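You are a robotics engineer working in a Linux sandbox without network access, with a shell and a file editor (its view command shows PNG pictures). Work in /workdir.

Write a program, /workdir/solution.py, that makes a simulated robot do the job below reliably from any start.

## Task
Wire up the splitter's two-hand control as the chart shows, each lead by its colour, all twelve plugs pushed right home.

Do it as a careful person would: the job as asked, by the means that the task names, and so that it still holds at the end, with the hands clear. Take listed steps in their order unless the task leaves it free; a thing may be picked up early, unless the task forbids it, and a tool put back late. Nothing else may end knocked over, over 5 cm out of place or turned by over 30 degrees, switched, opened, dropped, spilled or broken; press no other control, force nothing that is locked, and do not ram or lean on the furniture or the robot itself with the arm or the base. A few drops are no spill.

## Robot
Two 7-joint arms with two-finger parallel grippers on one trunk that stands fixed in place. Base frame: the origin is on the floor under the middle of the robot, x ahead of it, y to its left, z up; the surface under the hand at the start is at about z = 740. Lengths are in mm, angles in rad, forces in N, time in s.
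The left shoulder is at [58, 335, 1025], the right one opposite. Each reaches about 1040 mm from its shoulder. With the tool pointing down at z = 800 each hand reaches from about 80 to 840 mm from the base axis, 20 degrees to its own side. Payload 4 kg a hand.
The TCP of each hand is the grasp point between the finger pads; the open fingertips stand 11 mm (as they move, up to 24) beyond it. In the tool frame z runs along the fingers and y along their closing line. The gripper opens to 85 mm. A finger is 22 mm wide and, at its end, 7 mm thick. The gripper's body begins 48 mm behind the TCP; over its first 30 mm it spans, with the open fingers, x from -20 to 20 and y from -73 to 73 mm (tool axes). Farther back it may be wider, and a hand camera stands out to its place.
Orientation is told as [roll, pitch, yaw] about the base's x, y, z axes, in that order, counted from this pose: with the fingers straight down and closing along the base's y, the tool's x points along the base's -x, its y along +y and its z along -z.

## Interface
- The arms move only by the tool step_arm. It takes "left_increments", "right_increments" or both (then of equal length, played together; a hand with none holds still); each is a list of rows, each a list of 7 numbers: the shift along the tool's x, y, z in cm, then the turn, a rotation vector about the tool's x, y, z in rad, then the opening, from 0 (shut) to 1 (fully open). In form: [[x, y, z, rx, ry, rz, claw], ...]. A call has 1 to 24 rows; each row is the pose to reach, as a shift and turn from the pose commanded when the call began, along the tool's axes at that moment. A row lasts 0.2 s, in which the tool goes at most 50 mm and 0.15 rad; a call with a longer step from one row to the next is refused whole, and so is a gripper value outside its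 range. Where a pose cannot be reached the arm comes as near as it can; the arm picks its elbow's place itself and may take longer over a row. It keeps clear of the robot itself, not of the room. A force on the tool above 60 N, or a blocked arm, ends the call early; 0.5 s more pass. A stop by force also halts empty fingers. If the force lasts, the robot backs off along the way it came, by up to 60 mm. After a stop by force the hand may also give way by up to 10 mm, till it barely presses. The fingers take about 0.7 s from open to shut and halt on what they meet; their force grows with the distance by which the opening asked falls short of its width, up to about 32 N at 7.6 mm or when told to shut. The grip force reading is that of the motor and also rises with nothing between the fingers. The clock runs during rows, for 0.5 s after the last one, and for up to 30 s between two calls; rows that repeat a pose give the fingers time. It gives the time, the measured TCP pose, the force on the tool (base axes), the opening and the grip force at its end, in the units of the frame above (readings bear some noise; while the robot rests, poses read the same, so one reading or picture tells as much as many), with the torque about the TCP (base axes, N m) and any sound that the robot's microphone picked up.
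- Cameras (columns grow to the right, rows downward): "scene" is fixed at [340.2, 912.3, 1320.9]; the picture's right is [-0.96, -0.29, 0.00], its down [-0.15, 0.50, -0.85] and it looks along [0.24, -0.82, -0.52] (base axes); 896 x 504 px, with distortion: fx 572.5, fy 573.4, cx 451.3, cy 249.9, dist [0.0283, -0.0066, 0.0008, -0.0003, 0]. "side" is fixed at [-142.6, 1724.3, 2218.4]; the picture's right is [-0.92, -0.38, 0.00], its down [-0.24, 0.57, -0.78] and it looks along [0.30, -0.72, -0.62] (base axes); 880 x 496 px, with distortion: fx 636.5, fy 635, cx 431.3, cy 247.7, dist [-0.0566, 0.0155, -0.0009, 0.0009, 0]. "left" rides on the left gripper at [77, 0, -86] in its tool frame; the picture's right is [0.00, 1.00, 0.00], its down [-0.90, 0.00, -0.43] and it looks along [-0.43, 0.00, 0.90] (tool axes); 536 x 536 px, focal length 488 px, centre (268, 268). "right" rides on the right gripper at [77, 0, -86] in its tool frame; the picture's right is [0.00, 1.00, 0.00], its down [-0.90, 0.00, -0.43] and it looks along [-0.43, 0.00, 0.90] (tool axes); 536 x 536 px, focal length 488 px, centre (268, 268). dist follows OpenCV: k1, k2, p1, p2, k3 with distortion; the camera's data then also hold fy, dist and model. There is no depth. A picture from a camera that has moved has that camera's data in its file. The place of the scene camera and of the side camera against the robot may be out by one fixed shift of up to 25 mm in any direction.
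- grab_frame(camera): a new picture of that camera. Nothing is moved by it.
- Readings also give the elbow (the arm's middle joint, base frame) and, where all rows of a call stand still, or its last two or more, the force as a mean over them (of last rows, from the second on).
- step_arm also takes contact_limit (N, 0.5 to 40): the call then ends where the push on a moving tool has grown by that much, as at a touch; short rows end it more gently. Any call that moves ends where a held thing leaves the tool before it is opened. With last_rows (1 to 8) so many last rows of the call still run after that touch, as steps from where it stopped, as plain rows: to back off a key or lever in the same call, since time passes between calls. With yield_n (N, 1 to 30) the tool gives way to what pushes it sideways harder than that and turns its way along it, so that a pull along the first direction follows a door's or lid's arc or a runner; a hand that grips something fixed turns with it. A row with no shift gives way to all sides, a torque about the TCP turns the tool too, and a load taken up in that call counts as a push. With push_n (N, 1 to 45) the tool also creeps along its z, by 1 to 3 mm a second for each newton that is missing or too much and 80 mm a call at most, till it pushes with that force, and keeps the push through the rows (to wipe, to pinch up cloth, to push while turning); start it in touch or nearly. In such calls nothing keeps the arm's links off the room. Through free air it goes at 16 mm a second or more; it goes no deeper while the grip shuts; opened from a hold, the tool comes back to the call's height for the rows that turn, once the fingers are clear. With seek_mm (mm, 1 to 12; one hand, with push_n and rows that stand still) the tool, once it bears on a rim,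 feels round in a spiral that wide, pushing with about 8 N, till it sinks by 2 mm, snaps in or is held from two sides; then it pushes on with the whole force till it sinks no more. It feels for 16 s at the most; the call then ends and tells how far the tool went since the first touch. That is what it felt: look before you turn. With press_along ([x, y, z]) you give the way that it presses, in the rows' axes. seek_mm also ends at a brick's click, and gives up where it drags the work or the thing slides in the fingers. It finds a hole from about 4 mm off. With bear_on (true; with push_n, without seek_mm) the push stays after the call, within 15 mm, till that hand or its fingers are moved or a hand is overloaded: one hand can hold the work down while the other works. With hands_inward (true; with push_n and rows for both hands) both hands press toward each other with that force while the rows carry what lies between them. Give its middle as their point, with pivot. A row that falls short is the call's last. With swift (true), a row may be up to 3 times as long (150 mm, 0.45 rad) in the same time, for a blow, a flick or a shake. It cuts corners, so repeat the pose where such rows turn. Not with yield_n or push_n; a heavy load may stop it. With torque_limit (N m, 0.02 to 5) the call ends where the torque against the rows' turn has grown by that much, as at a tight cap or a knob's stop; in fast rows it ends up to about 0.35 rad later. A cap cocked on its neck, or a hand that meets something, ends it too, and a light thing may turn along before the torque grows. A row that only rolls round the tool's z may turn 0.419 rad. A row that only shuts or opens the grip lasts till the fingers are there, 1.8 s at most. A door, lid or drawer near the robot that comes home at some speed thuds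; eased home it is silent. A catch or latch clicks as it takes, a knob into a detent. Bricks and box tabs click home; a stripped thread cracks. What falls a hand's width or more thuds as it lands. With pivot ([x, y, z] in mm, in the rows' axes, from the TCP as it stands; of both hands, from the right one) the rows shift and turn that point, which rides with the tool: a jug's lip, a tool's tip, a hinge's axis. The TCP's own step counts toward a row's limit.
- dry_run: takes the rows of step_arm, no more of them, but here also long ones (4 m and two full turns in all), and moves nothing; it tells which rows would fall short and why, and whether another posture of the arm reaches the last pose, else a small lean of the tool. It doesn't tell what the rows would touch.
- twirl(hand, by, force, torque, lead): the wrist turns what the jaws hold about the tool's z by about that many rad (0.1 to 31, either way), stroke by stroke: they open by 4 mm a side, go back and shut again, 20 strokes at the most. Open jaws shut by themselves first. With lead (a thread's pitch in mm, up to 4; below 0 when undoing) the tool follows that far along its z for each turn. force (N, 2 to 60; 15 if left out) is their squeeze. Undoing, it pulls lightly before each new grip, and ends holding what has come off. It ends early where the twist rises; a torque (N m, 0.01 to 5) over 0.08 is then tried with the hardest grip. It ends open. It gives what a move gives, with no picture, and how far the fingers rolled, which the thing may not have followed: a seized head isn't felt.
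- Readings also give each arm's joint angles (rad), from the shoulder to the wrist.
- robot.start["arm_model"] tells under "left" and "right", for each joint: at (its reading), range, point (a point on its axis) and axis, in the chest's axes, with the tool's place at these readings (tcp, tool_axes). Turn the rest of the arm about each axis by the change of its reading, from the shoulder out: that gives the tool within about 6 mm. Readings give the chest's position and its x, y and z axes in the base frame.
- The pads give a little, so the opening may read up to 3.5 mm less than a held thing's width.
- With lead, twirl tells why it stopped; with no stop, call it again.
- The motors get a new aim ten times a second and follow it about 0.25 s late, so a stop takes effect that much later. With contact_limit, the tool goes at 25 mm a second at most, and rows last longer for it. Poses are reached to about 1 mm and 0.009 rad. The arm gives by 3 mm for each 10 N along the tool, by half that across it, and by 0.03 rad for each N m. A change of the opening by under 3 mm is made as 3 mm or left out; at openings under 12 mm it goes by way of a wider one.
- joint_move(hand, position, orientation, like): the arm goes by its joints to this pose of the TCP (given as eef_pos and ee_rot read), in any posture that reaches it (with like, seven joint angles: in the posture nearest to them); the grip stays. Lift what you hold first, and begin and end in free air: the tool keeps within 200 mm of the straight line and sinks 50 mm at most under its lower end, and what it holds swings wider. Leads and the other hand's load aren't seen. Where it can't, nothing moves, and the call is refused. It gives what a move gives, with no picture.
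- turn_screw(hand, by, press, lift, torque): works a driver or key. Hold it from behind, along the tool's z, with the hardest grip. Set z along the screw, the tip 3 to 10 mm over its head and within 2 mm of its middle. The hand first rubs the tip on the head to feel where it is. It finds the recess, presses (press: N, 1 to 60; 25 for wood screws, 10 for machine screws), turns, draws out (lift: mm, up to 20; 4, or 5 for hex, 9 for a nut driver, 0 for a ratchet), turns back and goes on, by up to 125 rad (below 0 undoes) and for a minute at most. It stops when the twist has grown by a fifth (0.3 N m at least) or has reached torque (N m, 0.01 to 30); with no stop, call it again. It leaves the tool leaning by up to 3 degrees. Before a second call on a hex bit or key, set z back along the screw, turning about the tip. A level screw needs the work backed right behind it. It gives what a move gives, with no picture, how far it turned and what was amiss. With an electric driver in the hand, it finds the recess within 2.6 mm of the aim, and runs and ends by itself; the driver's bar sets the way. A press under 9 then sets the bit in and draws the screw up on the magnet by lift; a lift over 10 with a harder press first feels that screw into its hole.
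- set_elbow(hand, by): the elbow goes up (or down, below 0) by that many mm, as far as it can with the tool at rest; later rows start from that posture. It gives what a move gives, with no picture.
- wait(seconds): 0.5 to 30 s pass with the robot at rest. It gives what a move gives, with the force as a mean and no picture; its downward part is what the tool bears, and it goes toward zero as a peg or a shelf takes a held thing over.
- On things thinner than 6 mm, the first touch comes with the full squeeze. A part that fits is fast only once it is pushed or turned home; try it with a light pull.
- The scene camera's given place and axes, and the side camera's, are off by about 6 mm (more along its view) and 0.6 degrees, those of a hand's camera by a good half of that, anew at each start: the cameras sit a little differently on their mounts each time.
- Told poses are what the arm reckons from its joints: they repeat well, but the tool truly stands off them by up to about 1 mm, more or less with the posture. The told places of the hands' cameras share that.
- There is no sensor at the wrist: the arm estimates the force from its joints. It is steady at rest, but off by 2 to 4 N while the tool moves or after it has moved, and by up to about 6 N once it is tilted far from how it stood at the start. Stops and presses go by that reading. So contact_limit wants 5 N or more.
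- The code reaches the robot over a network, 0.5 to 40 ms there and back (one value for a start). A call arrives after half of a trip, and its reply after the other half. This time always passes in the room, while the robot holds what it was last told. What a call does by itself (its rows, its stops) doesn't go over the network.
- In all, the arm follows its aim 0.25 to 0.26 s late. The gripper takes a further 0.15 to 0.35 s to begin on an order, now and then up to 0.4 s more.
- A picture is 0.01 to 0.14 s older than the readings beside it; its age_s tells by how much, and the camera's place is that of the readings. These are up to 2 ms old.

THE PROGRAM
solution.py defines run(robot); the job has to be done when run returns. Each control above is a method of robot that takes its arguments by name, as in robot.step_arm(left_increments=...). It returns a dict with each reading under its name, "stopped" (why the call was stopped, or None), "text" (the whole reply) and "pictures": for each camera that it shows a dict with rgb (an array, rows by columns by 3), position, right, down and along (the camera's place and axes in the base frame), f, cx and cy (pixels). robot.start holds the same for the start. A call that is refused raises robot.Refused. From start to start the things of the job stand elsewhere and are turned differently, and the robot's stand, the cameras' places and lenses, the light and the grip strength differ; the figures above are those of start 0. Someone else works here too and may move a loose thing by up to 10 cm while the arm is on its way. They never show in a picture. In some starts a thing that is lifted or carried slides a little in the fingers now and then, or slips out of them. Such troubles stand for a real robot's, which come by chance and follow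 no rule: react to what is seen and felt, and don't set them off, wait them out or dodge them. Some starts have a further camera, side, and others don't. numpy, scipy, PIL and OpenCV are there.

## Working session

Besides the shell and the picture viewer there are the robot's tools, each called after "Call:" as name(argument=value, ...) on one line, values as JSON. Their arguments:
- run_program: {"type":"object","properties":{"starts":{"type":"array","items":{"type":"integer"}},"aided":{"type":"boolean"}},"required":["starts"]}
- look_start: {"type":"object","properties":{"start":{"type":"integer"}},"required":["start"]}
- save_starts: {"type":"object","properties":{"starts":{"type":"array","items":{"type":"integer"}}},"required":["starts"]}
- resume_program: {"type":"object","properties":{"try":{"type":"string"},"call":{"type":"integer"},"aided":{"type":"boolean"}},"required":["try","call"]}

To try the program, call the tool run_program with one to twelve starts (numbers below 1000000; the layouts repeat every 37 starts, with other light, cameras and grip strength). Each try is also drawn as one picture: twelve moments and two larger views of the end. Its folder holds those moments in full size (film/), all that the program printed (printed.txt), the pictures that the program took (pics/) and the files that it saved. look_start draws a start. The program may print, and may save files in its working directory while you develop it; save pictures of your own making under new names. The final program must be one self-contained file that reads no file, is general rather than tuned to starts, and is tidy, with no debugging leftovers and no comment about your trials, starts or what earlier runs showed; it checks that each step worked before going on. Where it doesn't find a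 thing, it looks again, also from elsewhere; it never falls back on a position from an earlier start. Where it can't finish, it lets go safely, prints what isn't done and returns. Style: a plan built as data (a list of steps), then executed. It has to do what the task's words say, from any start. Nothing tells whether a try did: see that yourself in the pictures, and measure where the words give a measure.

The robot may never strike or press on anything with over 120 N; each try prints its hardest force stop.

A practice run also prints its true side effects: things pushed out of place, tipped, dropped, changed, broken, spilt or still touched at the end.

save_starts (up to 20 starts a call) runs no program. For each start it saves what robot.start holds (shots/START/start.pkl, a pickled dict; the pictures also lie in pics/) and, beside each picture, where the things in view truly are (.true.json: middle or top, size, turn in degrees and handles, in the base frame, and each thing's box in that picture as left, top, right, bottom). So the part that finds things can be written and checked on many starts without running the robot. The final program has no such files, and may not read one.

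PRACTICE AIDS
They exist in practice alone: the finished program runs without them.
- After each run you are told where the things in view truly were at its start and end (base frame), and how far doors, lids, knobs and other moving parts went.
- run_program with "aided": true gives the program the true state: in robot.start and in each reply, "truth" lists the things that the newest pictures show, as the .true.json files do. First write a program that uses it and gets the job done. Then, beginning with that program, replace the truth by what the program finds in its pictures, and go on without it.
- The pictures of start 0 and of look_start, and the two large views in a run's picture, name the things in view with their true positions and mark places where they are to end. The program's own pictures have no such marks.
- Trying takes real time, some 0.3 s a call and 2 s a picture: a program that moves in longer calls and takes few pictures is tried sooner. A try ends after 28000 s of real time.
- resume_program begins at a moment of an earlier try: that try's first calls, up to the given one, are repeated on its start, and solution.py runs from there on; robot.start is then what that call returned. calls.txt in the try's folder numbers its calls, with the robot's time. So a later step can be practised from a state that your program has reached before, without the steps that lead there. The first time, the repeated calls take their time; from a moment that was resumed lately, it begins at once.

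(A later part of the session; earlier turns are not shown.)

Call:
run_program(starts=[2000,2003,2006,2009,2012,2015,2018,2021,2024,2027,2030,2033])

```text
start 2000: the program ran to its end; ended at 1127 s after 636 calls; force stops 0; side effects: none; picture: runs/036_start2000/film.png
truly, at the start (base frame, mm): green lead middle [695.0, 259.0, 743.0]; green plug middle [578.0, 308.0, 747.0], turned -105.0 degrees; green plug middle [569.0, 275.0, 747.0], turned -105.0 degrees; yellow lead middle [733.0, -490.0, 743.0]; yellow plug middle [618.0, -545.0, 747.0], turned -57.0 degrees; yellow plug middle [636.0, -574.0, 747.0], turned -57.0 degrees; white lead middle [546.0, 168.0, 768.0]; white plug middle [446.0, 232.0, 747.0], turned -113.0 degrees; white plug middle [432.0, 201.0, 747.0], turned -113.0 degrees; red lead middle [631.0, -328.0, 744.0]; red plug middle [509.0, -299.0, 747.0], turned -96.0 degrees; red plug middle [503.0, -323.0, 747.0], turned -94.0 degrees; orange lead middle [562.0, 327.0, 743.0]; orange plug middle [469.0, 314.0, 747.0], turned -127.0 degrees; orange plug middle [448.0, 287.0, 747.0], turned -127.0 degrees; blue lead middle [586.0, -361.0, 743.0]
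truly, at the end (base frame, mm): green lead middle [605.0, 40.0, 811.0]; green plug middle [699.0, 55.0, 812.0], turned -1.0 degrees; green plug middle [582.0, -11.0, 796.0], turned -88.0 degrees; yellow lead middle [684.0, 113.0, 811.0]; yellow plug middle [582.0, 145.0, 796.0], turned -156.0 degrees; yellow plug middle [699.0, 13.0, 812.0], turned 23.0 degrees; white lead middle [595.0, -79.0, 808.0]; white plug middle [582.0, -167.0, 796.0], turned 65.0 degrees; white plug middle [699.0, -30.0, 812.0], turned -88.0 degrees; red lead middle [685.0, 41.0, 814.0]; red plug middle [582.0, 67.0, 796.0], turned -158.0 degrees; red plug middle [699.0, -70.0, 812.0], turned 22.0 degrees; orange lead middle [674.0, -195.0, 817.0]; orange plug middle [582.0, -245.0, 796.0], turned 170.0 degrees; orange plug middle [699.0, -113.0, 812.0], turned -95.0 degrees; blue lead middle [599.0, -135.0, 823.0]

start 2003: the program ran to its end; ended at 1062 s after 602 calls; force stops 0; side effects: none; picture: runs/036_start2003/film.png
truly, at the start (base frame, mm): green lead middle [615.0, 396.0, 743.0]; green plug middle [489.0, 415.0, 747.0], turned -91.0 degrees; green plug middle [489.0, 381.0, 747.0], turned -91.0 degrees; yellow lead middle [698.0, -440.0, 743.0]; yellow plug middle [577.0, -399.0, 747.0], turned -101.0 degrees; yellow plug middle [571.0, -432.0, 747.0], turned -101.0 degrees; white lead middle [533.0, 312.0, 743.0]; white plug middle [411.0, 340.0, 747.0], turned -102.0 degrees; white plug middle [404.0, 307.0, 747.0], turned -102.0 degrees; red lead middle [515.0, -234.0, 743.0]; red plug middle [406.0, -169.0, 747.0], turned -113.0 degrees; red plug middle [392.0, -200.0, 747.0], turned -113.0 degrees; orange lead middle [656.0, 579.0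, 743.0]; orange plug middle [531.0, 554.0, 747.0], turned -71.0 degrees; orange plug middle [542.0, 522.0, 747.0], turned -71.0 degrees; blue lead middle [516.0, -312.0, 743.0]
truly, at the end (base frame, mm): green lead middle [554.0, 138.0, 811.0]; green plug middle [649.0, 155.0, 812.0], turned 2.0 degrees; green plug middle [532.0, 89.0, 796.0], turned -74.0 degrees; yellow lead middle [567.0, 181.0, 829.0]; yellow plug middle [649.0, 113.0, 812.0], turned -102.0 degrees; yellow plug middle [532.0, 245.0, 796.0], turned 178.0 degrees; white lead middle [575.0, 2.0, 826.0]; white plug middle [532.0, -67.0, 796.0], turned -18.0 degrees; white plug middle [649.0, 71.0, 812.0], turned -37.0 degrees; red lead middle [640.0, 141.0, 817.0]; red plug middle [532.0, 167.0, 796.0], turned -155.0 degrees; red plug middle [649.0, 29.0, 812.0], turned 7.0 degrees; orange lead middle [637.0, -112.0, 805.0]; orange plug middle [649.0, -13.0, 812.0], turned -165.0 degrees; orange plug middle [532.0, -145.0, 796.0], turned -22.0 degrees; blue lead middle [551.0, -35.0, 823.0]

start 2006: the program ran to its end; ended at 1064 s after 599 calls; force stops 0; side effects: none; picture: runs/036_start2006/film.png
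truly, at the start (base frame, mm): green lead middle [576.0, 399.0, 744.0]; green plug middle [450.0, 418.0, 747.0], turned -90.0 degrees; green plug middle [450.0, 384.0, 747.0], turned -90.0 degrees; yellow lead middle [624.0, -337.0, 743.0]; yellow plug middle [498.0, -361.0, 747.0], turned -72.0 degrees; yellow plug middle [509.0, -393.0, 747.0], turned -72.0 degrees; white lead middle [601.0, 349.0, 744.0]; white plug middle [481.0, 334.0, 747.0], turned -73.0 degrees; white plug middle [478.0, 300.0, 747.0], turned -74.0 degrees; red lead middle [676.0, -200.0, 743.0]; red plug middle [549.0, -224.0, 747.0], turned -55.0 degrees; red plug middle [568.0, -252.0, 747.0], turned -55.0 degrees; orange lead middle [547.0, 557.0, 743.0]; orange plug middle [422.0, 531.0, 747.0], turned -71.0 degrees; orange plug middle [433.0, 499.0, 747.0], turned -71.0 degrees; blue lead middle [508.0, -310.0, 743.0]
truly, at the end (base frame, mm): green lead middle [606.0, 174.0, 817.0]; green plug middle [532.0, 89.0, 796.0], turned 163.0 degrees; green plug middle [649.0, 155.0, 812.0], turned 0.0 degrees; yellow lead middle [637.0, 212.0, 805.0]; yellow plug middle [532.0, 245.0, 796.0], turned -156.0 degrees; yellow plug middle [649.0, 113.0, 812.0], turned -10.0 degrees; white lead middle [644.0, -41.0, 820.0]; white plug middle [649.0, 70.0, 812.0], turned -165.0 degrees; white plug middle [532.0, -67.0, 796.0], turned -25.0 degrees; red lead middle [636.0, 139.0, 816.0]; red plug middle [649.0, 29.0, 812.0], turned -126.0 degrees; red plug middle [532.0, 167.0, 796.0], turned 56.0 degrees; orange lead middle [565.0, -83.0, 830.0]; orange plug middle [532.0, -145.0, 796.0], turned -4.0 degrees; orange plug middle [649.0, -13.0, 812.0], turned -81.0 degrees; blue lead middle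 [608.0, -64.0, 812.0]

start 2009: the program ran to its end; ended at 1034 s after 585 calls; force stops 0; side effects: none; picture: runs/036_start2009/film.png
truly, at the start (base frame, mm): green lead middle [657.0, 417.0, 743.0]; green plug middle [537.0, 460.0, 747.0], turned -102.0 degrees; green plug middle [530.0, 427.0, 747.0], turned -102.0 degrees; yellow lead middle [640.0, -356.0, 743.0]; yellow plug middle [514.0, -340.0, 747.0], turned -90.0 degrees; yellow plug middle [514.0, -374.0, 747.0], turned -90.0 degrees; white lead middle [537.0, 397.0, 743.0]; white plug middle [410.0, 393.0, 747.0], turned -56.0 degrees; white plug middle [429.0, 364.0, 747.0], turned -56.0 degrees; red lead middle [561.0, -232.0, 743.0]; red plug middle [454.0, -162.0, 747.0], turned -115.0 degrees; red plug middle [440.0, -193.0, 747.0], turned -115.0 degrees; orange lead middle [577.0, 530.0, 743.0]; orange plug middle [467.0, 595.0, 747.0], turned -113.0 degrees; orange plug middle [454.0, 563.0, 747.0], turned -113.0 degrees; blue lead middle [522.0, -321.0, 746.0]
truly, at the end (base frame, mm): green lead middle [608.0, 218.0, 811.0]; green plug middle [532.0, 139.0, 796.0], turned -163.0 degrees; green plug middle [649.0, 205.0, 812.0], turned -23.0 degrees; yellow lead middle [631.0, 264.0, 806.0]; yellow plug middle [532.0, 295.0, 796.0], turned -156.0 degrees; yellow plug middle [649.0, 163.0, 812.0], turned 13.0 degrees; white lead middle [593.0, 23.0, 812.0]; white plug middle [532.0, -17.0, 796.0], turned -41.0 degrees; white plug middle [649.0, 121.0, 812.0], turned -94.0 degrees; red lead middle [637.0, 192.0, 818.0]; red plug middle [532.0, 217.0, 796.0], turned -157.0 degrees; red plug middle [649.0, 80.0, 812.0], turned 21.0 degrees; orange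 lead middle [566.0, -29.0, 831.0]; orange plug middle [532.0, -95.0, 796.0], turned 0.0 degrees; orange plug middle [649.0, 37.0, 812.0], turned -83.0 degrees; blue lead middle [560.0, -9.0, 812.0]

start 2012: the program ran to its end; ended at 1093 s after 621 calls; force stops 0; side effects: none; picture: runs/036_start2012/film.png
truly, at the start (base frame, mm): green lead middle [659.0, 377.0, 743.0]; green plug middle [533.0, 356.0, 747.0], turned -73.0 degrees; green plug middle [543.0, 324.0, 747.0], turned -73.0 degrees; yellow lead middle [663.0, -500.0, 743.0]; yellow plug middle [547.0, -445.0, 747.0], turned -108.0 degrees; yellow plug middle [537.0, -478.0, 747.0], turned -108.0 degrees; white lead middle [533.0, 261.0, 744.0]; white plug middle [407.0, 261.0, 747.0], turned -87.0 degrees; white plug middle [409.0, 227.0, 747.0], turned -87.0 degrees; red lead middle [659.0, -326.0, 743.0]; red plug middle [554.0, -253.0, 747.0], turned -117.0 degrees; red plug middle [539.0, -284.0, 747.0], turned -117.0 degrees; orange lead middle [624.0, 455.0, 743.0]; orange plug middle [497.0, 453.0, 747.0], turned -81.0 degrees; orange plug middle [502.0, 419.0, 747.0], turned -81.0 degrees; blue lead middle [499.0, -384.0, 743.0]
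truly, at the end (base frame, mm): green lead middle [555.0, 90.0, 811.0]; green plug middle [649.0, 105.0, 812.0], turned -2.0 degrees; green plug middle [532.0, 39.0, 796.0], turned -89.0 degrees; yellow lead middle [638.0, 162.0, 805.0]; yellow plug middle [532.0, 195.0, 796.0], turned -156.0 degrees; yellow plug middle [649.0, 63.0, 812.0], turned -14.0 degrees; white lead middle [563.0, -32.0, 825.0]; white plug middle [532.0, -117.0, 796.0], turned -17.0 degrees; white plug middle [649.0, 20.0, 812.0], turned -47.0 degrees; red lead middle [642.0, 91.0, 817.0]; red plug middle [532.0, 117.0, 796.0], turned -157.0 degrees; red plug middle [649.0, -21.0, 812.0], turned -15.0 degrees; orange lead middle [568.0, -131.0, 830.0]; orange plug middle [532.0, -195.0, 796.0], turned -14.0 degrees; orange plug middle [649.0, -63.0, 812.0], turned -84.0 degrees; blue lead middle [609.0, -109.0, 802.0]

start 2015: the program ran to its end; ended at 1459 s after 847 calls; force stops 0; side effects: none; picture: runs/036_start2015/film.png
truly, at the start (base frame, mm): green lead middle [659.0, 388.0, 743.0]; green plug middle [532.0, 374.0, 747.0], turned -76.0 degrees; green plug middle [540.0, 341.0, 747.0], turned -76.0 degrees; yellow lead middle [650.0, -405.0, 743.0]; yellow plug middle [532.0, -454.0, 747.0], turned -60.0 degrees; yellow plug middle [549.0, -483.0, 747.0], turned -60.0 degrees; white lead middle [638.0, 270.0, 743.0]; white plug middle [514.0, 297.0, 747.0], turned -95.0 degrees; white plug middle [511.0, 263.0, 747.0], turned -95.0 degrees; red lead middle [439.0, -249.0, 747.0]; red plug middle [404.0, -162.0, 747.0], turned -57.0 degrees; red plug middle [422.0, -190.0, 747.0], turned -58.0 degrees; orange lead middle [537.0, 318.0, 746.0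]; orange plug middle [413.0, 332.0, 747.0], turned -92.0 degrees; orange plug middle [412.0, 298.0, 747.0], turned -92.0 degrees; blue lead middle [520.0, -278.0, 743.0]
truly, at the end (base frame, mm): green lead middle [585.0, 42.0, 810.0]; green plug middle [649.0, 105.0, 812.0], turned -1.0 degrees; green plug middle [532.0, 39.0, 796.0], turned -87.0 degrees; yellow lead middle [638.0, 162.0, 806.0]; yellow plug middle [532.0, 195.0, 796.0], turned -156.0 degrees; yellow plug middle [649.0, 63.0, 812.0], turned -14.0 degrees; white lead middle [644.0, -87.0, 813.0]; white plug middle [649.0, 21.0, 812.0], turned -162.0 degrees; white plug middle [532.0, -117.0, 796.0], turned -20.0 degrees; red lead middle [652.0, 84.0, 827.0]; red plug middle [532.0, 117.0, 796.0], turned 58.0 degrees; red plug middle [649.0, -21.0, 812.0], turned -34.0 degrees; orange lead middle [635.0, -162.0, 804.0]; orange plug middle [649.0, -63.0, 812.0], turned 177.0 degrees; orange plug middle [532.0, -195.0, 796.0], turned 2.0 degrees; blue lead middle [560.0, -90.0, 811.0]
take_hanging: the fingers missed its hanging plug.
take_hanging: the fingers missed its hanging plug.
take_hanging: the fingers missed its hanging plug.
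take_hanging: the left hand fell short of its aim.
take_hanging: the left hand fell short of its aim.
take_hanging: the left hand fell short of its aim.

start 2018: the program ran to its end; ended at 1107 s after 631 calls; force stops 0; side effects: none; picture: runs/036_start2018/film.png
truly, at the start (base frame, mm): green lead middle [719.0, 301.0, 744.0]; green plug middle [593.0, 318.0, 747.0], turned -94.0 degrees; green plug middle [592.0, 286.0, 747.0], turned -88.0 degrees; yellow lead middle [712.0, -440.0, 743.0]; yellow plug middle [598.0, -496.0, 747.0], turned -56.0 degrees; yellow plug middle [617.0, -524.0, 747.0], turned -56.0 degrees; white lead middle [583.0, 259.0, 743.0]; white plug middle [457.0, 237.0, 747.0], turned -52.0 degrees; white plug middle [478.0, 211.0, 747.0], turned -52.0 degrees; red lead middle [678.0, -343.0, 743.0]; red plug middle [575.0, -296.0, 747.0], turned -74.0 degrees; red plug middle [584.0, -329.0, 747.0], turned -74.0 degrees; orange lead middle [680.0, 361.0, 746.0]; orange plug middle [568.0, 421.0, 747.0], turned -114.0 degrees; orange plug middle [557.0, 392.0, 747.0], turned -111.0 degrees; blue lead middle [591.0, -313.0, 746.0]
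truly, at the end (base frame, mm): green lead middle [605.0, 43.0, 811.0]; green plug middle [699.0, 55.0, 813.0], turned 0.0 degrees; green plug middle [582.0, -11.0, 796.0], turned -88.0 degrees; yellow lead middle [686.0, 113.0, 805.0]; yellow plug middle [582.0, 145.0, 796.0], turned -157.0 degrees; yellow plug middle [699.0, 13.0, 812.0], turned -5.0 degrees; white lead middle [633.0, -100.0, 811.0]; white plug middle [582.0, -167.0, 796.0], turned -34.0 degrees; white plug middle [699.0, -29.0, 812.0], turned -92.0 degrees; red lead middle [672.0, 7.0, 855.0]; red plug middle [582.0, 67.0, 796.0], turned 60.0 degrees; red plug middle [699.0, -71.0, 812.0], turned -90.0 degrees; orange lead middle [609.0, -182.0, 830.0]; orange plug middle [699.0, -113.0, 812.0], turned 91.0 degrees; orange plug middle [582.0, -245.0, 796.0], turned -161.0 degrees; blue lead middle [660.0, -162.0, 802.0]
pick_up: something is in the way of the fingers.

start 2021: the program ran to its end; ended at 1292 s after 718 calls; force stops 0; side effects: none; picture: runs/036_start2021/film.png
truly, at the start (base frame, mm): green lead middle [633.0, 367.0, 743.0]; green plug middle [507.0, 387.0, 747.0], turned -91.0 degrees; green plug middle [506.0, 353.0, 747.0], turned -91.0 degrees; yellow lead middle [532.0, -391.0, 747.0]; yellow plug middle [409.0, -431.0, 747.0], turned -65.0 degrees; yellow plug middle [428.0, -463.0, 747.0], turned -62.0 degrees; white lead middle [513.0, 259.0, 744.0]; white plug middle [401.0, 240.0, 747.0], turned -94.0 degrees; white plug middle [398.0, 206.0, 747.0], turned -94.0 degrees; red lead middle [561.0, -305.0, 744.0]; red plug middle [439.0, -253.0, 747.0], turned -106.0 degrees; red plug middle [442.0, -288.0, 747.0], turned -110.0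 degrees; orange lead middle [555.0, 541.0, 743.0]; orange plug middle [438.0, 489.0, 747.0], turned -58.0 degrees; orange plug middle [456.0, 460.0, 747.0], turned -58.0 degrees; blue lead middle [557.0, -407.0, 749.0]
truly, at the end (base frame, mm): green lead middle [636.0, 18.0, 831.0]; green plug middle [532.0, 39.0, 796.0], turned -160.0 degrees; green plug middle [649.0, 105.0, 812.0], turned -33.0 degrees; yellow lead middle [559.0, 133.0, 832.0]; yellow plug middle [532.0, 195.0, 796.0], turned -28.0 degrees; yellow plug middle [649.0, 63.0, 812.0], turned 94.0 degrees; white lead middle [626.0, -50.0, 826.0]; white plug middle [532.0, -117.0, 796.0], turned 123.0 degrees; white plug middle [649.0, 21.0, 812.0], turned -84.0 degrees; red lead middle [642.0, 91.0, 817.0]; red plug middle [532.0, 117.0, 796.0], turned -161.0 degrees; red plug middle [649.0, -21.0, 812.0], turned -19.0 degrees; orange lead middle [638.0, -162.0, 804.0]; orange plug middle [649.0, -63.0, 812.0], turned -161.0 degrees; orange plug middle [532.0, -195.0, 796.0], turned -22.0 degrees; blue lead middle [603.0, -116.0, 817.0]
plug_in: its plug did not go into A.
pick_up: something is in the way of the fingers.
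pick_up: stopped in row 3 (right hand): the held thing left the tool; the commanded pose is now the measured one.

start 2024: the program ran to its end; ended at 1099 s after 624 calls; force stops 0; side effects: none; picture: runs/036_start2024/film.png
truly, at the start (base frame, mm): green lead middle [617.0, 366.0, 743.0]; green plug middle [491.0, 362.0, 747.0], turned -78.0 degrees; green plug middle [493.0, 335.0, 747.0], turned -79.0 degrees; yellow lead middle [571.0, -453.0, 743.0]; yellow plug middle [448.0, -420.0, 747.0], turned -98.0 degrees; yellow plug middle [444.0, -454.0, 747.0], turned -98.0 degrees; white lead middle [689.0, 330.0, 744.0]; white plug middle [571.0, 281.0, 747.0], turned -63.0 degrees; white plug middle [587.0, 257.0, 747.0], turned -62.0 degrees; red lead middle [721.0, -298.0, 744.0]; red plug middle [603.0, -248.0, 747.0], turned -107.0 degrees; red plug middle [599.0, -268.0, 747.0], turned -107.0 degrees; orange lead middle [601.0, 413.0, 748.0]; orange plug middle [484.0, 458.0, 748.0], turned 67.0 degrees; orange plug middle [477.0, 436.0, 747.0], turned 80.0 degrees; blue lead middle [746.0, -308.0, 746.0]
truly, at the end (base frame, mm): green lead middle [604.0, 88.0, 811.0]; green plug middle [699.0, 105.0, 812.0], turned -2.0 degrees; green plug middle [582.0, 39.0, 796.0], turned -88.0 degrees; yellow lead middle [687.0, 162.0, 805.0]; yellow plug middle [582.0, 195.0, 796.0], turned -157.0 degrees; yellow plug middle [699.0, 63.0, 813.0], turned -12.0 degrees; white lead middle [689.0, -91.0, 810.0]; white plug middle [699.0, 21.0, 812.0], turned -178.0 degrees; white plug middle [582.0, -117.0, 796.0], turned -25.0 degrees; red lead middle [691.0, 92.0, 816.0]; red plug middle [582.0, 117.0, 796.0], turned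 -159.0 degrees; red plug middle [699.0, -20.0, 812.0], turned -2.0 degrees; orange lead middle [640.0, -143.0, 808.0]; orange plug middle [699.0, -63.0, 812.0], turned 92.0 degrees; orange plug middle [582.0, -195.0, 796.0], turned 166.0 degrees; blue lead middle [605.0, -92.0, 813.0]

start 2027: the program ran to its end; ended at 1069 s after 610 calls; force stops 0; side effects: none; picture: runs/036_start2027/film.png
truly, at the start (base frame, mm): green lead middle [588.0, 294.0, 743.0]; green plug middle [463.0, 315.0, 747.0], turned -93.0 degrees; green plug middle [461.0, 282.0, 747.0], turned -86.0 degrees; yellow lead middle [574.0, -561.0, 743.0]; yellow plug middle [486.0, -468.0, 747.0], turned -129.0 degrees; yellow plug middle [465.0, -495.0, 747.0], turned -129.0 degrees; white lead middle [506.0, 243.0, 743.0]; white plug middle [378.0, 254.0, 747.0], turned -86.0 degrees; white plug middle [382.0, 220.0, 747.0], turned -85.0 degrees; red lead middle [666.0, -342.0, 743.0]; red plug middle [542.0, -312.0, 747.0], turned -96.0 degrees; red plug middle [538.0, -346.0, 747.0], turned -96.0 degrees; orange lead middle [602.0, 447.0, 743.0]; orange plug middle [475.0, 433.0, 747.0], turned -76.0 degrees; orange plug middle [484.0, 400.0, 747.0], turned -76.0 degrees; blue lead middle [498.0, -358.0, 743.0]
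truly, at the end (base frame, mm): green lead middle [607.0, 60.0, 802.0]; green plug middle [532.0, -11.0, 796.0], turned -178.0 degrees; green plug middle [649.0, 55.0, 812.0], turned -22.0 degrees; yellow lead middle [568.0, 79.0, 830.0]; yellow plug middle [649.0, 13.0, 812.0], turned -107.0 degrees; yellow plug middle [532.0, 145.0, 796.0], turned -180.0 degrees; white lead middle [638.0, -142.0, 808.0]; white plug middle [649.0, -30.0, 812.0], turned 176.0 degrees; white plug middle [532.0, -167.0, 796.0], turned -22.0 degrees; red lead middle [572.0, -3.0, 829.0]; red plug middle [649.0, -71.0, 812.0], turned -93.0 degrees; red plug middle [532.0, 67.0, 796.0], turned -178.0 degrees; orange lead middle [562.0, -180.0, 831.0]; orange plug middle [532.0, -245.0, 796.0], turned 0.0 degrees; orange plug middle [649.0, -113.0, 812.0], turned -84.0 degrees; blue lead middle [602.0, -173.0, 809.0]
take_hanging: stopped in row 4 (right hand): the held thing left the tool; the commanded pose is now the measured one.

start 2030: the program ran to its end; ended at 1098 s after 620 calls; force stops 0; side effects: none; picture: runs/036_start2030/film.png
truly, at the start (base frame, mm): green lead middle [541.0, 180.0, 762.0]; green plug middle [422.0, 201.0, 747.0], turned -92.0 degrees; green plug middle [421.0, 167.0, 747.0], turned -92.0 degrees; yellow lead middle [692.0, -521.0, 743.0]; yellow plug middle [575.0, -469.0, 747.0], turned -107.0 degrees; yellow plug middle [566.0, -501.0, 747.0], turned -107.0 degrees; white lead middle [581.0, 281.0, 743.0]; white plug middle [453.0, 279.0, 747.0], turned -81.0 degrees; white plug middle [458.0, 245.0, 747.0], turned -81.0 degrees; red lead middle [558.0, -325.0, 743.0]; red plug middle [433.0, -296.0, 747.0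], turned -95.0 degrees; red plug middle [430.0, -330.0, 747.0], turned -95.0 degrees; orange lead middle [585.0, 377.0, 743.0]; orange plug middle [457.0, 374.0, 747.0], turned -81.0 degrees; orange plug middle [463.0, 341.0, 747.0], turned -81.0 degrees; blue lead middle [560.0, -381.0, 743.0]
truly, at the end (base frame, mm): green lead middle [693.0, -19.0, 839.0]; green plug middle [582.0, -11.0, 796.0], turned 165.0 degrees; green plug middle [699.0, 55.0, 812.0], turned 76.0 degrees; yellow lead middle [690.0, 115.0, 817.0]; yellow plug middle [582.0, 145.0, 796.0], turned -157.0 degrees; yellow plug middle [699.0, 13.0, 812.0], turned -13.0 degrees; white lead middle [693.0, -140.0, 818.0]; white plug middle [699.0, -29.0, 812.0], turned -162.0 degrees; white plug middle [582.0, -167.0, 796.0], turned -25.0 degrees; red lead middle [690.0, 40.0, 816.0]; red plug middle [582.0, 67.0, 796.0], turned -157.0 degrees; red plug middle [699.0, -71.0, 812.0], turned -14.0 degrees; orange lead middle [688.0, -216.0, 816.0]; orange plug middle [699.0, -113.0, 812.0], turned -175.0 degrees; orange plug middle [582.0, -245.0, 796.0], turned -25.0 degrees; blue lead middle [673.0, -168.0, 809.0]

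start 2033: the program ran to its end; ended at 2088 s after 1176 calls; force stops 0; side effects: none; picture: runs/036_start2033/film.png
truly, at the start (base frame, mm): green lead middle [655.0, 435.0, 745.0]; green plug middle [528.0, 443.0, 747.0], turned 84.0 degrees; green plug middle [533.0, 412.0, 748.0], turned 105.0 degrees; yellow lead middle [738.0, -295.0, 744.0]; yellow plug middle [613.0, -304.0, 747.0], turned -78.0 degrees; yellow plug middle [615.0, -336.0, 747.0], turned -79.0 degrees; white lead middle [547.0, 359.0, 744.0]; white plug middle [435.0, 326.0, 747.0], turned -84.0 degrees; white plug middle [439.0, 292.0, 747.0], turned -84.0 degrees; red lead middle [713.0, -235.0, 744.0]; red plug middle [606.0, -156.0, 747.0], turned -116.0 degrees; red plug middle [600.0, -193.0, 747.0], turned -125.0 degrees; orange lead middle [683.0, 503.0, 743.0]; orange plug middle [573.0, 567.0, 747.0], turned -112.0 degrees; orange plug middle [559.0, 535.0, 747.0], turned -112.0 degrees; blue lead middle [564.0, -179.0, 743.0]
truly, at the end (base frame, mm): green lead middle [683.0, 117.0, 824.0]; green plug middle [699.0, 205.0, 812.0], turned 178.0 degrees; green plug middle [582.0, 139.0, 796.0], turned -25.0 degrees; yellow lead middle [624.0, 236.0, 810.0]; yellow plug middle [582.0, 295.0, 796.0], turned 4.0 degrees; yellow plug middle [699.0, 163.0, 812.0], turned 92.0 degrees; white lead middle [630.0, 77.0, 820.0]; white plug middle [582.0, -17.0, 796.0], turned -67.0 degrees; white plug middle [699.0, 121.0, 812.0], turned -72.0 degrees; red lead middle [690.0, 189.0, 813.0]; red plug middle [582.0, 217.0, 796.0], turned -158.0 degrees; red plug middle [699.0, 79.0, 812.0], turned -18.0 degrees; orange lead middle [654.0, -37.0, 809.0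]; orange plug middle [582.0, -95.0, 796.0], turned -2.0 degrees; orange plug middle [699.0, 37.0, 812.0], turned -71.0 degrees; blue lead middle [647.0, -2.0, 802.0]
plug_in: its plug did not go into RAM LIMIT.
plug_in: its plug did not go into RAM LIMIT.
plug_in: its plug did not go into RAM LIMIT.
plug_in: its plug did not go into A.
plug_in: its plug did not go into MOTOR.
plug_in: its plug did not go into MOTOR.
plug_in: stopped in row 5 (right hand): the held thing left the tool; the commanded pose is now the measured one.
pick_up: something is in the way of the fingers.
```

```bash
cd /workdir; python dev/sum.py runs/036_* | cut -c1-420
```

```text
runs/036_start2000  t=1127/2123 C:1t/13.3/0.2~ RAM:1t/13.3/0.0~ D:1t/12.7/0.2 STO:2t/13.5/0.5 A:1t/12.5/0.5 VAL:1t/13.6/-0.8 F:1t/12.6/0.0 MOT:1t/12.8/0.8~ B:1t/12.4/0.0 LEF:1t/13.4/0.2 E:1t/12.6/0.5 RIG:1t/13.5/0.2
  inspect 9 of 12 0.0 1.25 []
runs/036_start2003  t=1062/2031 C:1t/12.9/0.0~ RAM:2t/12.4/0.8~ D?:1t/12.5/-0.2 STO:1t/13.1/1.0 A:5t2/12.4/1.8#271 VAL:1t/12.9/0.0 F:1t/12.7/0.5 MOT?:3t/12.3/1.5~ B:1t/12.4/0.8 LEF:2t/13.5/0.2 E?:2t/12.6/2.2~ RIG:1t/12.6/0.8
  inspect 9 of 12 -0.75 2.5 [('LEF', 2.5)]
runs/036_start2006  t=1064/1885 C:1t/12.3/0.5~ RAM:1t/13.4/0.2 D:2t/12.8/0.2 STO:1t/13.5/0.2 A:1t/12.4/0.2 VAL:1t/13.7/0.5 F:1t/12.5/-0.2 MOT:1t/12.8/0.2 B:1t/13.0/0.2 LEF:1t/13.2/0.5 E:1t/12.8/0.8 RIG:1t/13.3/0.5
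  inspect 11 of 12 -0.25 1.0 []
runs/036_start2009  t=1034/1866 C:1t/13.2/0.0~ RAM:1t/13.6/0.2 D:1t/12.8/-0.2 STO:1t/14.1/0.8 A:1t/12.9/0.0 VAL:1t/14.1/0.0 F:1t/12.8/-0.5 MOT:1t/13.6/0.2 B:1t/12.8/0.2 LEF:1t/14.4/0.5 E?:1t/13.6/-0.5~ RIG:1t/13.9/0.0
  inspect 9 of 12 -1.25 1.25 []
runs/036_start2012  t=1093/1960 C:1t/13.0/-1.8~ RAM:1t/13.8/1.0~ D?:1t/12.4/0.8 STO:1t/13.3/1.2 A:3t/12.7/0.8 VAL:1t/13.2/-1.8~ F:1t2/12.8/0.0#382 MOT:1t/13.5/1.2~ B:1t/12.6/0.0 LEF:1t/13.5/0.5 E:1t/12.5/0.2 RIG:2t/14.8/0.5
  inspect 10 of 12 -0.5 2.25 [('RIG', 2.25)]
runs/036_start2015  t=1459/2594 C:1t/12.8/0.0~ RAM:1t/14.0/0.2~ D:1t/13.1/0.0 STO:1t/14.7/0.8 A:1t/12.5/0.2 VAL:1t/13.9/0.5 F:2t/13.0/0.0 MOT:1t/13.5/0.5 B:1t/13.6/0.2 LEF:1t/14.4/0.0 E:1t/12.9/0.2 RIG:1t/13.6/0.5
  inspect 11 of 12 0.25 1.5 []
  #145 >> PRINT take_hanging: the fingers missed its hanging plug.
  #190 >> PRINT take_hanging: the fingers missed its hanging plug.
  #219 >> PRINT take_hanging: the fingers missed its hanging plug.
  #281 >> PRINT take_hanging: the left hand fell short of its aim.
  #309 >> PRINT take_hanging: the left hand fell short of its aim.
  #337 >> PRINT take_hanging: the left hand fell short of its aim.
runs/036_start2018  t=1107/2099 C:1t/12.6/0.5~ RAM:1t/13.8/0.5 D:1t/12.6/0.2 STO:1t/13.9/0.2 A:1t/11.8/0.5 VAL:1t/13.3/0.2 F:1t/12.9/-0.2 MOT:1t/14.1/0.2 B:1t/12.9/0.2 LEF:5t/13.1/0.0#459 E?:1t/12.3/0.0 RIG:1t/15.3/0.2
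  inspect 10 of 12 0.0 1.25 []
  #486 >> PRINT pick_up: something is in the way of the fingers.
runs/036_start2021  t=1292/2332 C:1t/12.7/-0.2~ RAM:1t/12.7/1.0~ D:1t/12.4/0.2~ STO:1t/12.5/0.8 A:13t-1/-/#262 A:1t/12.3/0.2 VAL:1t/12.5/0.2 F:1t/12.3/-0.2 MOT:1t/12.4/0.8 B:4t/12.3/0.5 LEF:1t/12.3/0.5 E:1t/12.5/0.2 RIG:1t/12.6/0.8
  inspect 9 of 12 -0.5 1.25 []
  #279 >> PRINT plug_in: its plug did not go into A.
  #436 >> PRINT pick_up: something is in the way of the fingers.
  #466 >> lying [ 400.7 -414.7  748.3] [-0.75 -0.66 -0.01] 2.19 0.1 False 20
  #469 >> PRINT pick_up: stopped in row 3 (right hand): the held thing left the tool; the commanded pose is now the measured one.
  #484 >> lying [ 417.6 -424.6  749.4] [-0.48 -0.87 -0.08] 2.07 0.4 False 20
runs/036_start2024  t=1099/1990 C:1t/12.8/0.5~ RAM:1t/13.4/0.2 D:1t2/14.2/0.2#185 STO:1t/13.1/0.5 A:1t/12.6/0.5 VAL:1t/13.4/0.8~ F:1t/12.5/-0.2 MOT:1t/13.5/1.0 B:1t/12.0/0.0 LEF:3t/13.4/0.0 E:1t/13.1/0.2 RIG:1t/14.1/0.0
  inspect 10 of 12 -1.0 1.25 []
runs/036_start2027  t=1069/1929 C:1t/12.3/-0.5~ RAM:1t/13.2/0.0~ D:1t/13.3/0.2 STO:1t/12.8/1.0 A:1t/12.3/0.2 VAL:1t/12.7/-1.0~ F:1t2/12.7/0.0#377 MOT:1t/12.7/1.0 B?:1t/12.2/-0.2 LEF:1t/13.1/0.5 E:1t/12.5/0.5 RIG:3t/12.8/0.2
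  inspect 9 of 12 0.0 1.75 [('STO', 1.75)]
  #119 >> PRINT take_hanging: stopped in row 4 (right hand): the held thing left the tool; the commanded pose is now the measured one.
runs/036_start2030  t=1098/1939 C:7t/12.5/0.5~#80 RAM:1t/12.8/0.8 D:1t/12.6/0.2 STO:1t/12.9/0.5 A:1t/12.3/0.2 VAL:1t/13.3/0.2 F:1t/12.4/-0.2 MOT:4t/12.7/0.5 B:5t2/13.0/0.2#478 LEF:1t/12.4/0.5 E:2t/12.8/0.2 RIG:1t/13.5/0.5
  inspect 11 of 12 0.0 2.5 [('STO', 2.5), ('LEF', 2.5), ('B', 1.75), ('VAL', 1.75), ('A', 2.0)]
runs/036_start2033  t=2088/3782 C:7t/12.8/0.0~#76 RAM:13t0/2.7/#97 C:1t/12.6/0.2~ RAM:13t0/2.5/#169 C:1t/12.9/-0.2~ RAM:7t3/16.5/#238 D:2t2/13.1/0.2#333 STO:1t/13.6/0.8 A:13t-1/-/#421 A:6t/12.7/0.0#477 VAL:5t/13.8/0.8#498 F:1t/12.8/0.2 MOT:13t0/4.4/#594 F:1t/12.8/-0.2 MOT:6t3/-1.7/#662 B:1t2/12.8/-0.2#845 LEF:1t/13.3/-0.5 E:2t/12.9/-0.2 RIG:1t3/1.7/0.5#972 C:1t/13.2/0.2~ RAM:4t/13.1/0.0~ F:1t/12.7/0.5 MOT:2t/12.7/-0.
  inspect 17 of 24 -0.25 2.0 [('VAL', 2.0), ('VAL', 2.0)]
  #114 >> PRINT plug_in: its plug did not go into RAM LIMIT.
  #121 rock/press ,4,-1] op14.4 j[-0.4,1.2,-1.2,1.7,-1.4,-0.8,-1.1] e1200  pop
  #121 >> rock -18 3 2.7 pop
  #187 >> PRINT plug_in: its plug did not go into RAM LIMIT.
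  #194 rock/press ,3,-1] op14.4 j[-0.4,1.2,-1.2,1.7,-1.4,-0.8,-1.1] e1201  pop
  #194 >> rock -18 3 2.5 pop
  #263 >> PRINT plug_in: its plug did not go into RAM LIMIT.
  #438 >> PRINT plug_in: its plug did not go into A.
  #611 >> PRINT plug_in: its plug did not go into MOTOR.
  #618 rock/press 0,2,0] op14.4 j[-0.0,1.2,-1.1,1.5,-1.4,-0.8,-1.2] e1199  pop
  #618 >> rock -18 3 4.4 pop
  #678 >> PRINT plug_in: its plug did not go into MOTOR.
  #687 rock/press ,1,-1] op14.4 j[-0.0,1.1,-1.1,1.5,-1.4,-0.8,-1.2] e1205  pop
  #687 >> rock -26 3 -1.7 pop
```

```bash
cd /workdir && grep '^>> \(tap\|held\|mouth\|rock\|PRINT\|standing\)' runs/036_start2033/log.txt | sed 's/^>> //' | awk '/^held/{printf "\n"} /^tap/{printf "(%s,%s)%s ",$2,$3,$4; next} {printf "%s | ",$0}' | cut -c1-520 | head -34
```

```text
held [ 2.  -1.5 -0.1] 1.01 | mouth C [0. 0. 0.] | (0,5.5)2.5 (0,0.2)-0.3 (1.8,0.2)-0.1 (-1.8,0.2)-0.1 (0.9,1.7)-0.2 (0.9,-1.3)0.0 (-0.9,1.7)0.1 (-0.9,-1.3)5.7 rock 22 3 12.4 snap | rock 20 3 12.8 None | standing C [0.86 0.  ] | 
held [-9.   0.5 -0.1] 0.55 | mouth RAM LIMIT [-1.  -0.8  0. ] | (0,5.5)-0.5 (0,0.2)-0.2 (1.8,0.2)-0.2 (-1.8,0.2)-0.3 (0.9,1.7)-0.3 (0.9,-1.3)-0.3 (-0.9,1.7)-0.2 (-0.9,-1.3)-0.4 (3.5,0.2)-0.4 (-3.5,0.2)-0.3 (2.7,1.7)-0.3 (2.7,-1.3)-0.3 (-2.7,1.7)-0.4 (-2.7,-1.3)-0.4 PRINT plug_in: its plug did not go into RAM LIMIT. | rock -18 3 2.7 pop | 
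held [ 0.5  -1.5  -0.05] 1.00 | mouth C [-0.2  0.2  0. ] | (0,5.5)1.8 (0,0.2)5.7 rock 22 3 12.3 snap | rock 20 3 12.6 None | standing C [0.8  0.25] | 
held [ 0.5   0.   -0.05] 0.55 | mouth RAM LIMIT [-1.2 -1.   0. ] | (0,5.5)1.6 (0,0.2)-0.0 (1.8,0.2)-0.0 (-1.8,0.2)-0.2 (0.9,1.7)0.3 (0.9,-1.3)0.0 (-0.9,1.7)0.3 (-0.9,-1.3)0.2 (3.5,0.2)0.2 (-3.5,0.2)0.5 (2.7,1.7)0.9 (2.7,-1.3)0.4 (-2.7,1.7)0.5 (-2.7,-1.3)0.7 PRINT plug_in: its plug did not go into RAM LIMIT. | rock -18 3 2.5 pop | 
held [ 1.  -1.5 -0. ] 0.82 | mouth C [0.2 0.  0. ] | (0,5.5)2.0 (0,0.2)5.8 rock 22 3 12.5 snap | rock 20 3 12.9 None | standing C [ 0.83 -0.25] | 
held [-5.5  0.   0.1] 0.58 | mouth RAM LIMIT [-0.5 -0.5  0. ] | (0,5.5)1.3 (0,0.2)1.1 (1.8,0.2)-3.0 (-1.8,0.2)2.0 (0.9,1.7)-2.7 (0.9,-1.3)2.6 (-0.9,1.7)2.6 (-0.9,-1.3)2.7 rock 22 3 10.0 None | rock 24 6 10.0 None | 
held [3.5  1.5  0.15] 0.52 | rock 26 3 16.1 None | rock 30 6 16.5 None | 
held [ 5.   0.5 -0. ] 0.39 | PRINT plug_in: its plug did not go into RAM LIMIT. | 
held [ 1.  -1.5 -0. ] 0.56 | mouth D [-1.  -0.5  0. ] | (0,5.5)3.2 (0,0.2)0.5 (1.8,0.2)3.3 rock 22 3 8.4 None | rock 24 6 12.8 snap | rock 20 3 13.1 None | standing D [2.01 0.25] | 
held [ 1.5  -1.5  -0.05] 0.90 | mouth STOP [-0.8 -0.8  0. ] | (0,5.5)2.7 (0,0.2)6.0 rock 22 3 13.0 snap | rock 20 3 13.6 None | standing STOP [1.88 0.75] | 
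held [-6.   0.5 -0. ] 0.54 | mouth A [-2.5 -0.8  0. ] | (0,5.5)-3.8 (0,0.2)-3.1 (1.8,0.2)-2.9 (-1.8,0.2)-2.8 (0.9,1.7)-3.0 (0.9,-1.3)-3.0 (-0.9,1.7)-3.1 (-0.9,-1.3)-2.8 (3.5,0.2)-2.9 (-3.5,0.2)-3.0 (2.7,1.7)-2.8 (2.7,-1.3)-2.8 (-2.7,1.7)-3.1 (-2.7,-1.3)-2.8 PRINT plug_in: its plug did not go into A. | 
held [ 0.5   0.   -0.05] 0.53 | mouth A [-1.8 -0.5  0. ] | (0,5.5)3.3 (0,0.2)0.2 (1.8,0.2)0.3 (-1.8,0.2)-0.0 (0.9,1.7)0.9 (0.9,-1.3)0.2 (-0.9,1.7)5.4 rock 22 3 12.4 snap | rock 20 3 12.7 None | standing A [2.03 0.  ] | 
held [ 1.5 -1.5 -0. ] 0.94 | mouth VALVE [-0.8 -1.   0. ] | (0,5.5)2.4 (0,0.2)0.4 (1.8,0.2)0.4 (-1.8,0.2)0.1 (0.9,1.7)0.1 (0.9,-1.3)4.0 rock 22 3 13.3 snap | rock 20 3 13.8 None | standing VALVE [1.78 0.75] | 
held [ 1.5 -1.5 -0. ] 0.99 | mouth F [0.2 0.2 0. ] | (0,5.5)3.5 (0,0.2)3.4 rock 22 3 12.7 snap | rock 20 3 12.8 None | standing F [1.96 0.25] | 
held [0.5  1.   0.05] 0.52 | mouth MOTOR [-1.8 -0.8  0. ] | (0,5.5)2.0 (0,0.2)-0.3 (1.8,0.2)-0.2 (-1.8,0.2)-0.3 (0.9,1.7)-0.2 (0.9,-1.3)0.0 (-0.9,1.7)-0.1 (-0.9,-1.3)-0.1 (3.5,0.2)0.0 (-3.5,0.2)0.1 (2.7,1.7)0.3 (2.7,-1.3)0.2 (-2.7,1.7)0.2 (-2.7,-1.3)0.3 PRINT plug_in: its plug did not go into MOTOR. | rock -18 3 4.4 pop | 
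held [ 0.5 -1.5 -0. ] 0.91 | mouth F [0. 0. 0.] | (0,5.5)2.3 (0,0.2)3.4 rock 22 3 12.6 snap | rock 20 3 12.8 None | standing F [ 1.98 -0.25] | 
held [-6.5  0.  -0.2] 0.59 | mouth MOTOR [-1.2 -0.8  0. ] | (0,5.5)-4.7 (0,0.2)-3.3 (1.8,0.2)-3.0 (-1.8,0.2)2.5 (0.9,1.7)-2.4 (0.9,-1.3)-2.3 (-0.9,1.7)2.9 rock 22 3 8.6 None | rock 24 6 11.5 None | 
held [ 4.5  -0.5  -0.05] 0.53 | PRINT plug_in: its plug did not go into MOTOR. | rock -18 3 11.4 None | rock -26 3 -1.7 pop | PRINT plug_in: stopped in row 5 (right hand): the held thing left the tool; the commanded pose is now the measured one. | 
held [ 0.5  -1.5  -0.05] 0.48 | mouth B [-1.  -0.2  0. ] | (0,5.5)3.3 (0,0.2)3.6 rock 22 3 9.5 None | rock 24 6 12.4 snap | rock 20 3 12.8 None | standing B [ 2.06 -0.25] | 
held [ 0.   -1.5  -0.05] 0.93 | mouth LEFT HAND [-0.5 -0.2  0. ] | (0,5.5)1.6 (0,0.2)5.6 rock 22 3 12.7 snap | rock 20 3 13.3 None | standing LEFT HAND [ 1.97 -0.5 ] | PRINT pick_up: something is in the way of the fingers. | 
held [ 1.5 -1.5 -0. ] 0.88 | mouth E [0.5 0.2 0. ] | (0,5.5)3.5 (0,0.2)0.2 (1.8,0.2)6.1 rock 22 3 12.5 snap | rock 20 3 12.9 None | standing E [ 2.   -0.25] | 
held [ 0.5 -1.5 -0.1] 0.64 | mouth RIGHT HAND [-0.8 -0.8  0. ] | (0,5.5)1.7 (0,0.2)5.9 rock 22 3 12.8 snap | rock 20 3 13.3 None | standing RIGHT HAND [2.02 0.5 ] | standing STOP [1.93 0.  ] | standing D [1.81 0.  ] | standing RIGHT HAND [2.07 0.5 ] | standing E [ 1.98 -0.25] | standing LEFT HAND [2.01 1.5 ] | standing B [1.94 0.25] | standing VALVE [1.93 2.  ] | standing A [ 1.87 -0.25] | standing MOTOR [0.79 2.25] | standing F [0.28 3.  ] | standing RAM LIMIT [0.45 3.  ] | standing C [1.26 1.  ] | rock -18 3 5.4 
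held [-1.   -1.5  -0.05] 0.86 | mouth C [-0.2  0.2  0. ] | (0,5.5)1.2 (0,0.2)5.5 rock 22 3 12.9 snap | rock 20 3 13.2 None | standing C [0.65 0.25] | 
held [ 1.5  0.  -0.1] 0.55 | mouth RAM LIMIT [-0.8 -0.5  0. ] | (0,5.5)1.9 (0,0.2)-0.2 (1.8,0.2)-0.2 (-1.8,0.2)-0.1 (0.9,1.7)5.1 rock 22 3 12.7 snap | rock 20 3 13.1 None | standing RAM LIMIT [1.5 0. ] | 
held [ 0.5  -1.5  -0.05] 0.81 | mouth F [0.  0.5 0. ] | (0,5.5)4.2 (0,0.2)3.8 rock 22 3 12.4 snap | rock 20 3 12.7 None | standing F [1.97 0.5 ] | 
held [ 1.5 -0.5 -0. ] 0.58 | mouth MOTOR [-1.2 -0.8  0. ] | (0,5.5)2.9 (0,0.2)0.1 (1.8,0.2)3.4 rock 22 3 12.3 snap | rock 20 3 12.7 None | standing MOTOR [ 1.37 -0.25] | standing STOP [1.92 0.5 ] | standing D [1.67 1.25] | standing RIGHT HAND [1.97 0.  ] | standing E [1.97 0.25] | standing LEFT HAND [1.98 1.  ] | standing B [1.95 0.75] | standing VALVE [1.89 2.  ] | standing A [1.92 0.75] | standing MOTOR [1.36 0.75] | standing F [2.03 0.  ] | standing RAM LIMIT [1.18 0.5 ] | standing C [1.3 2.5] | 
```

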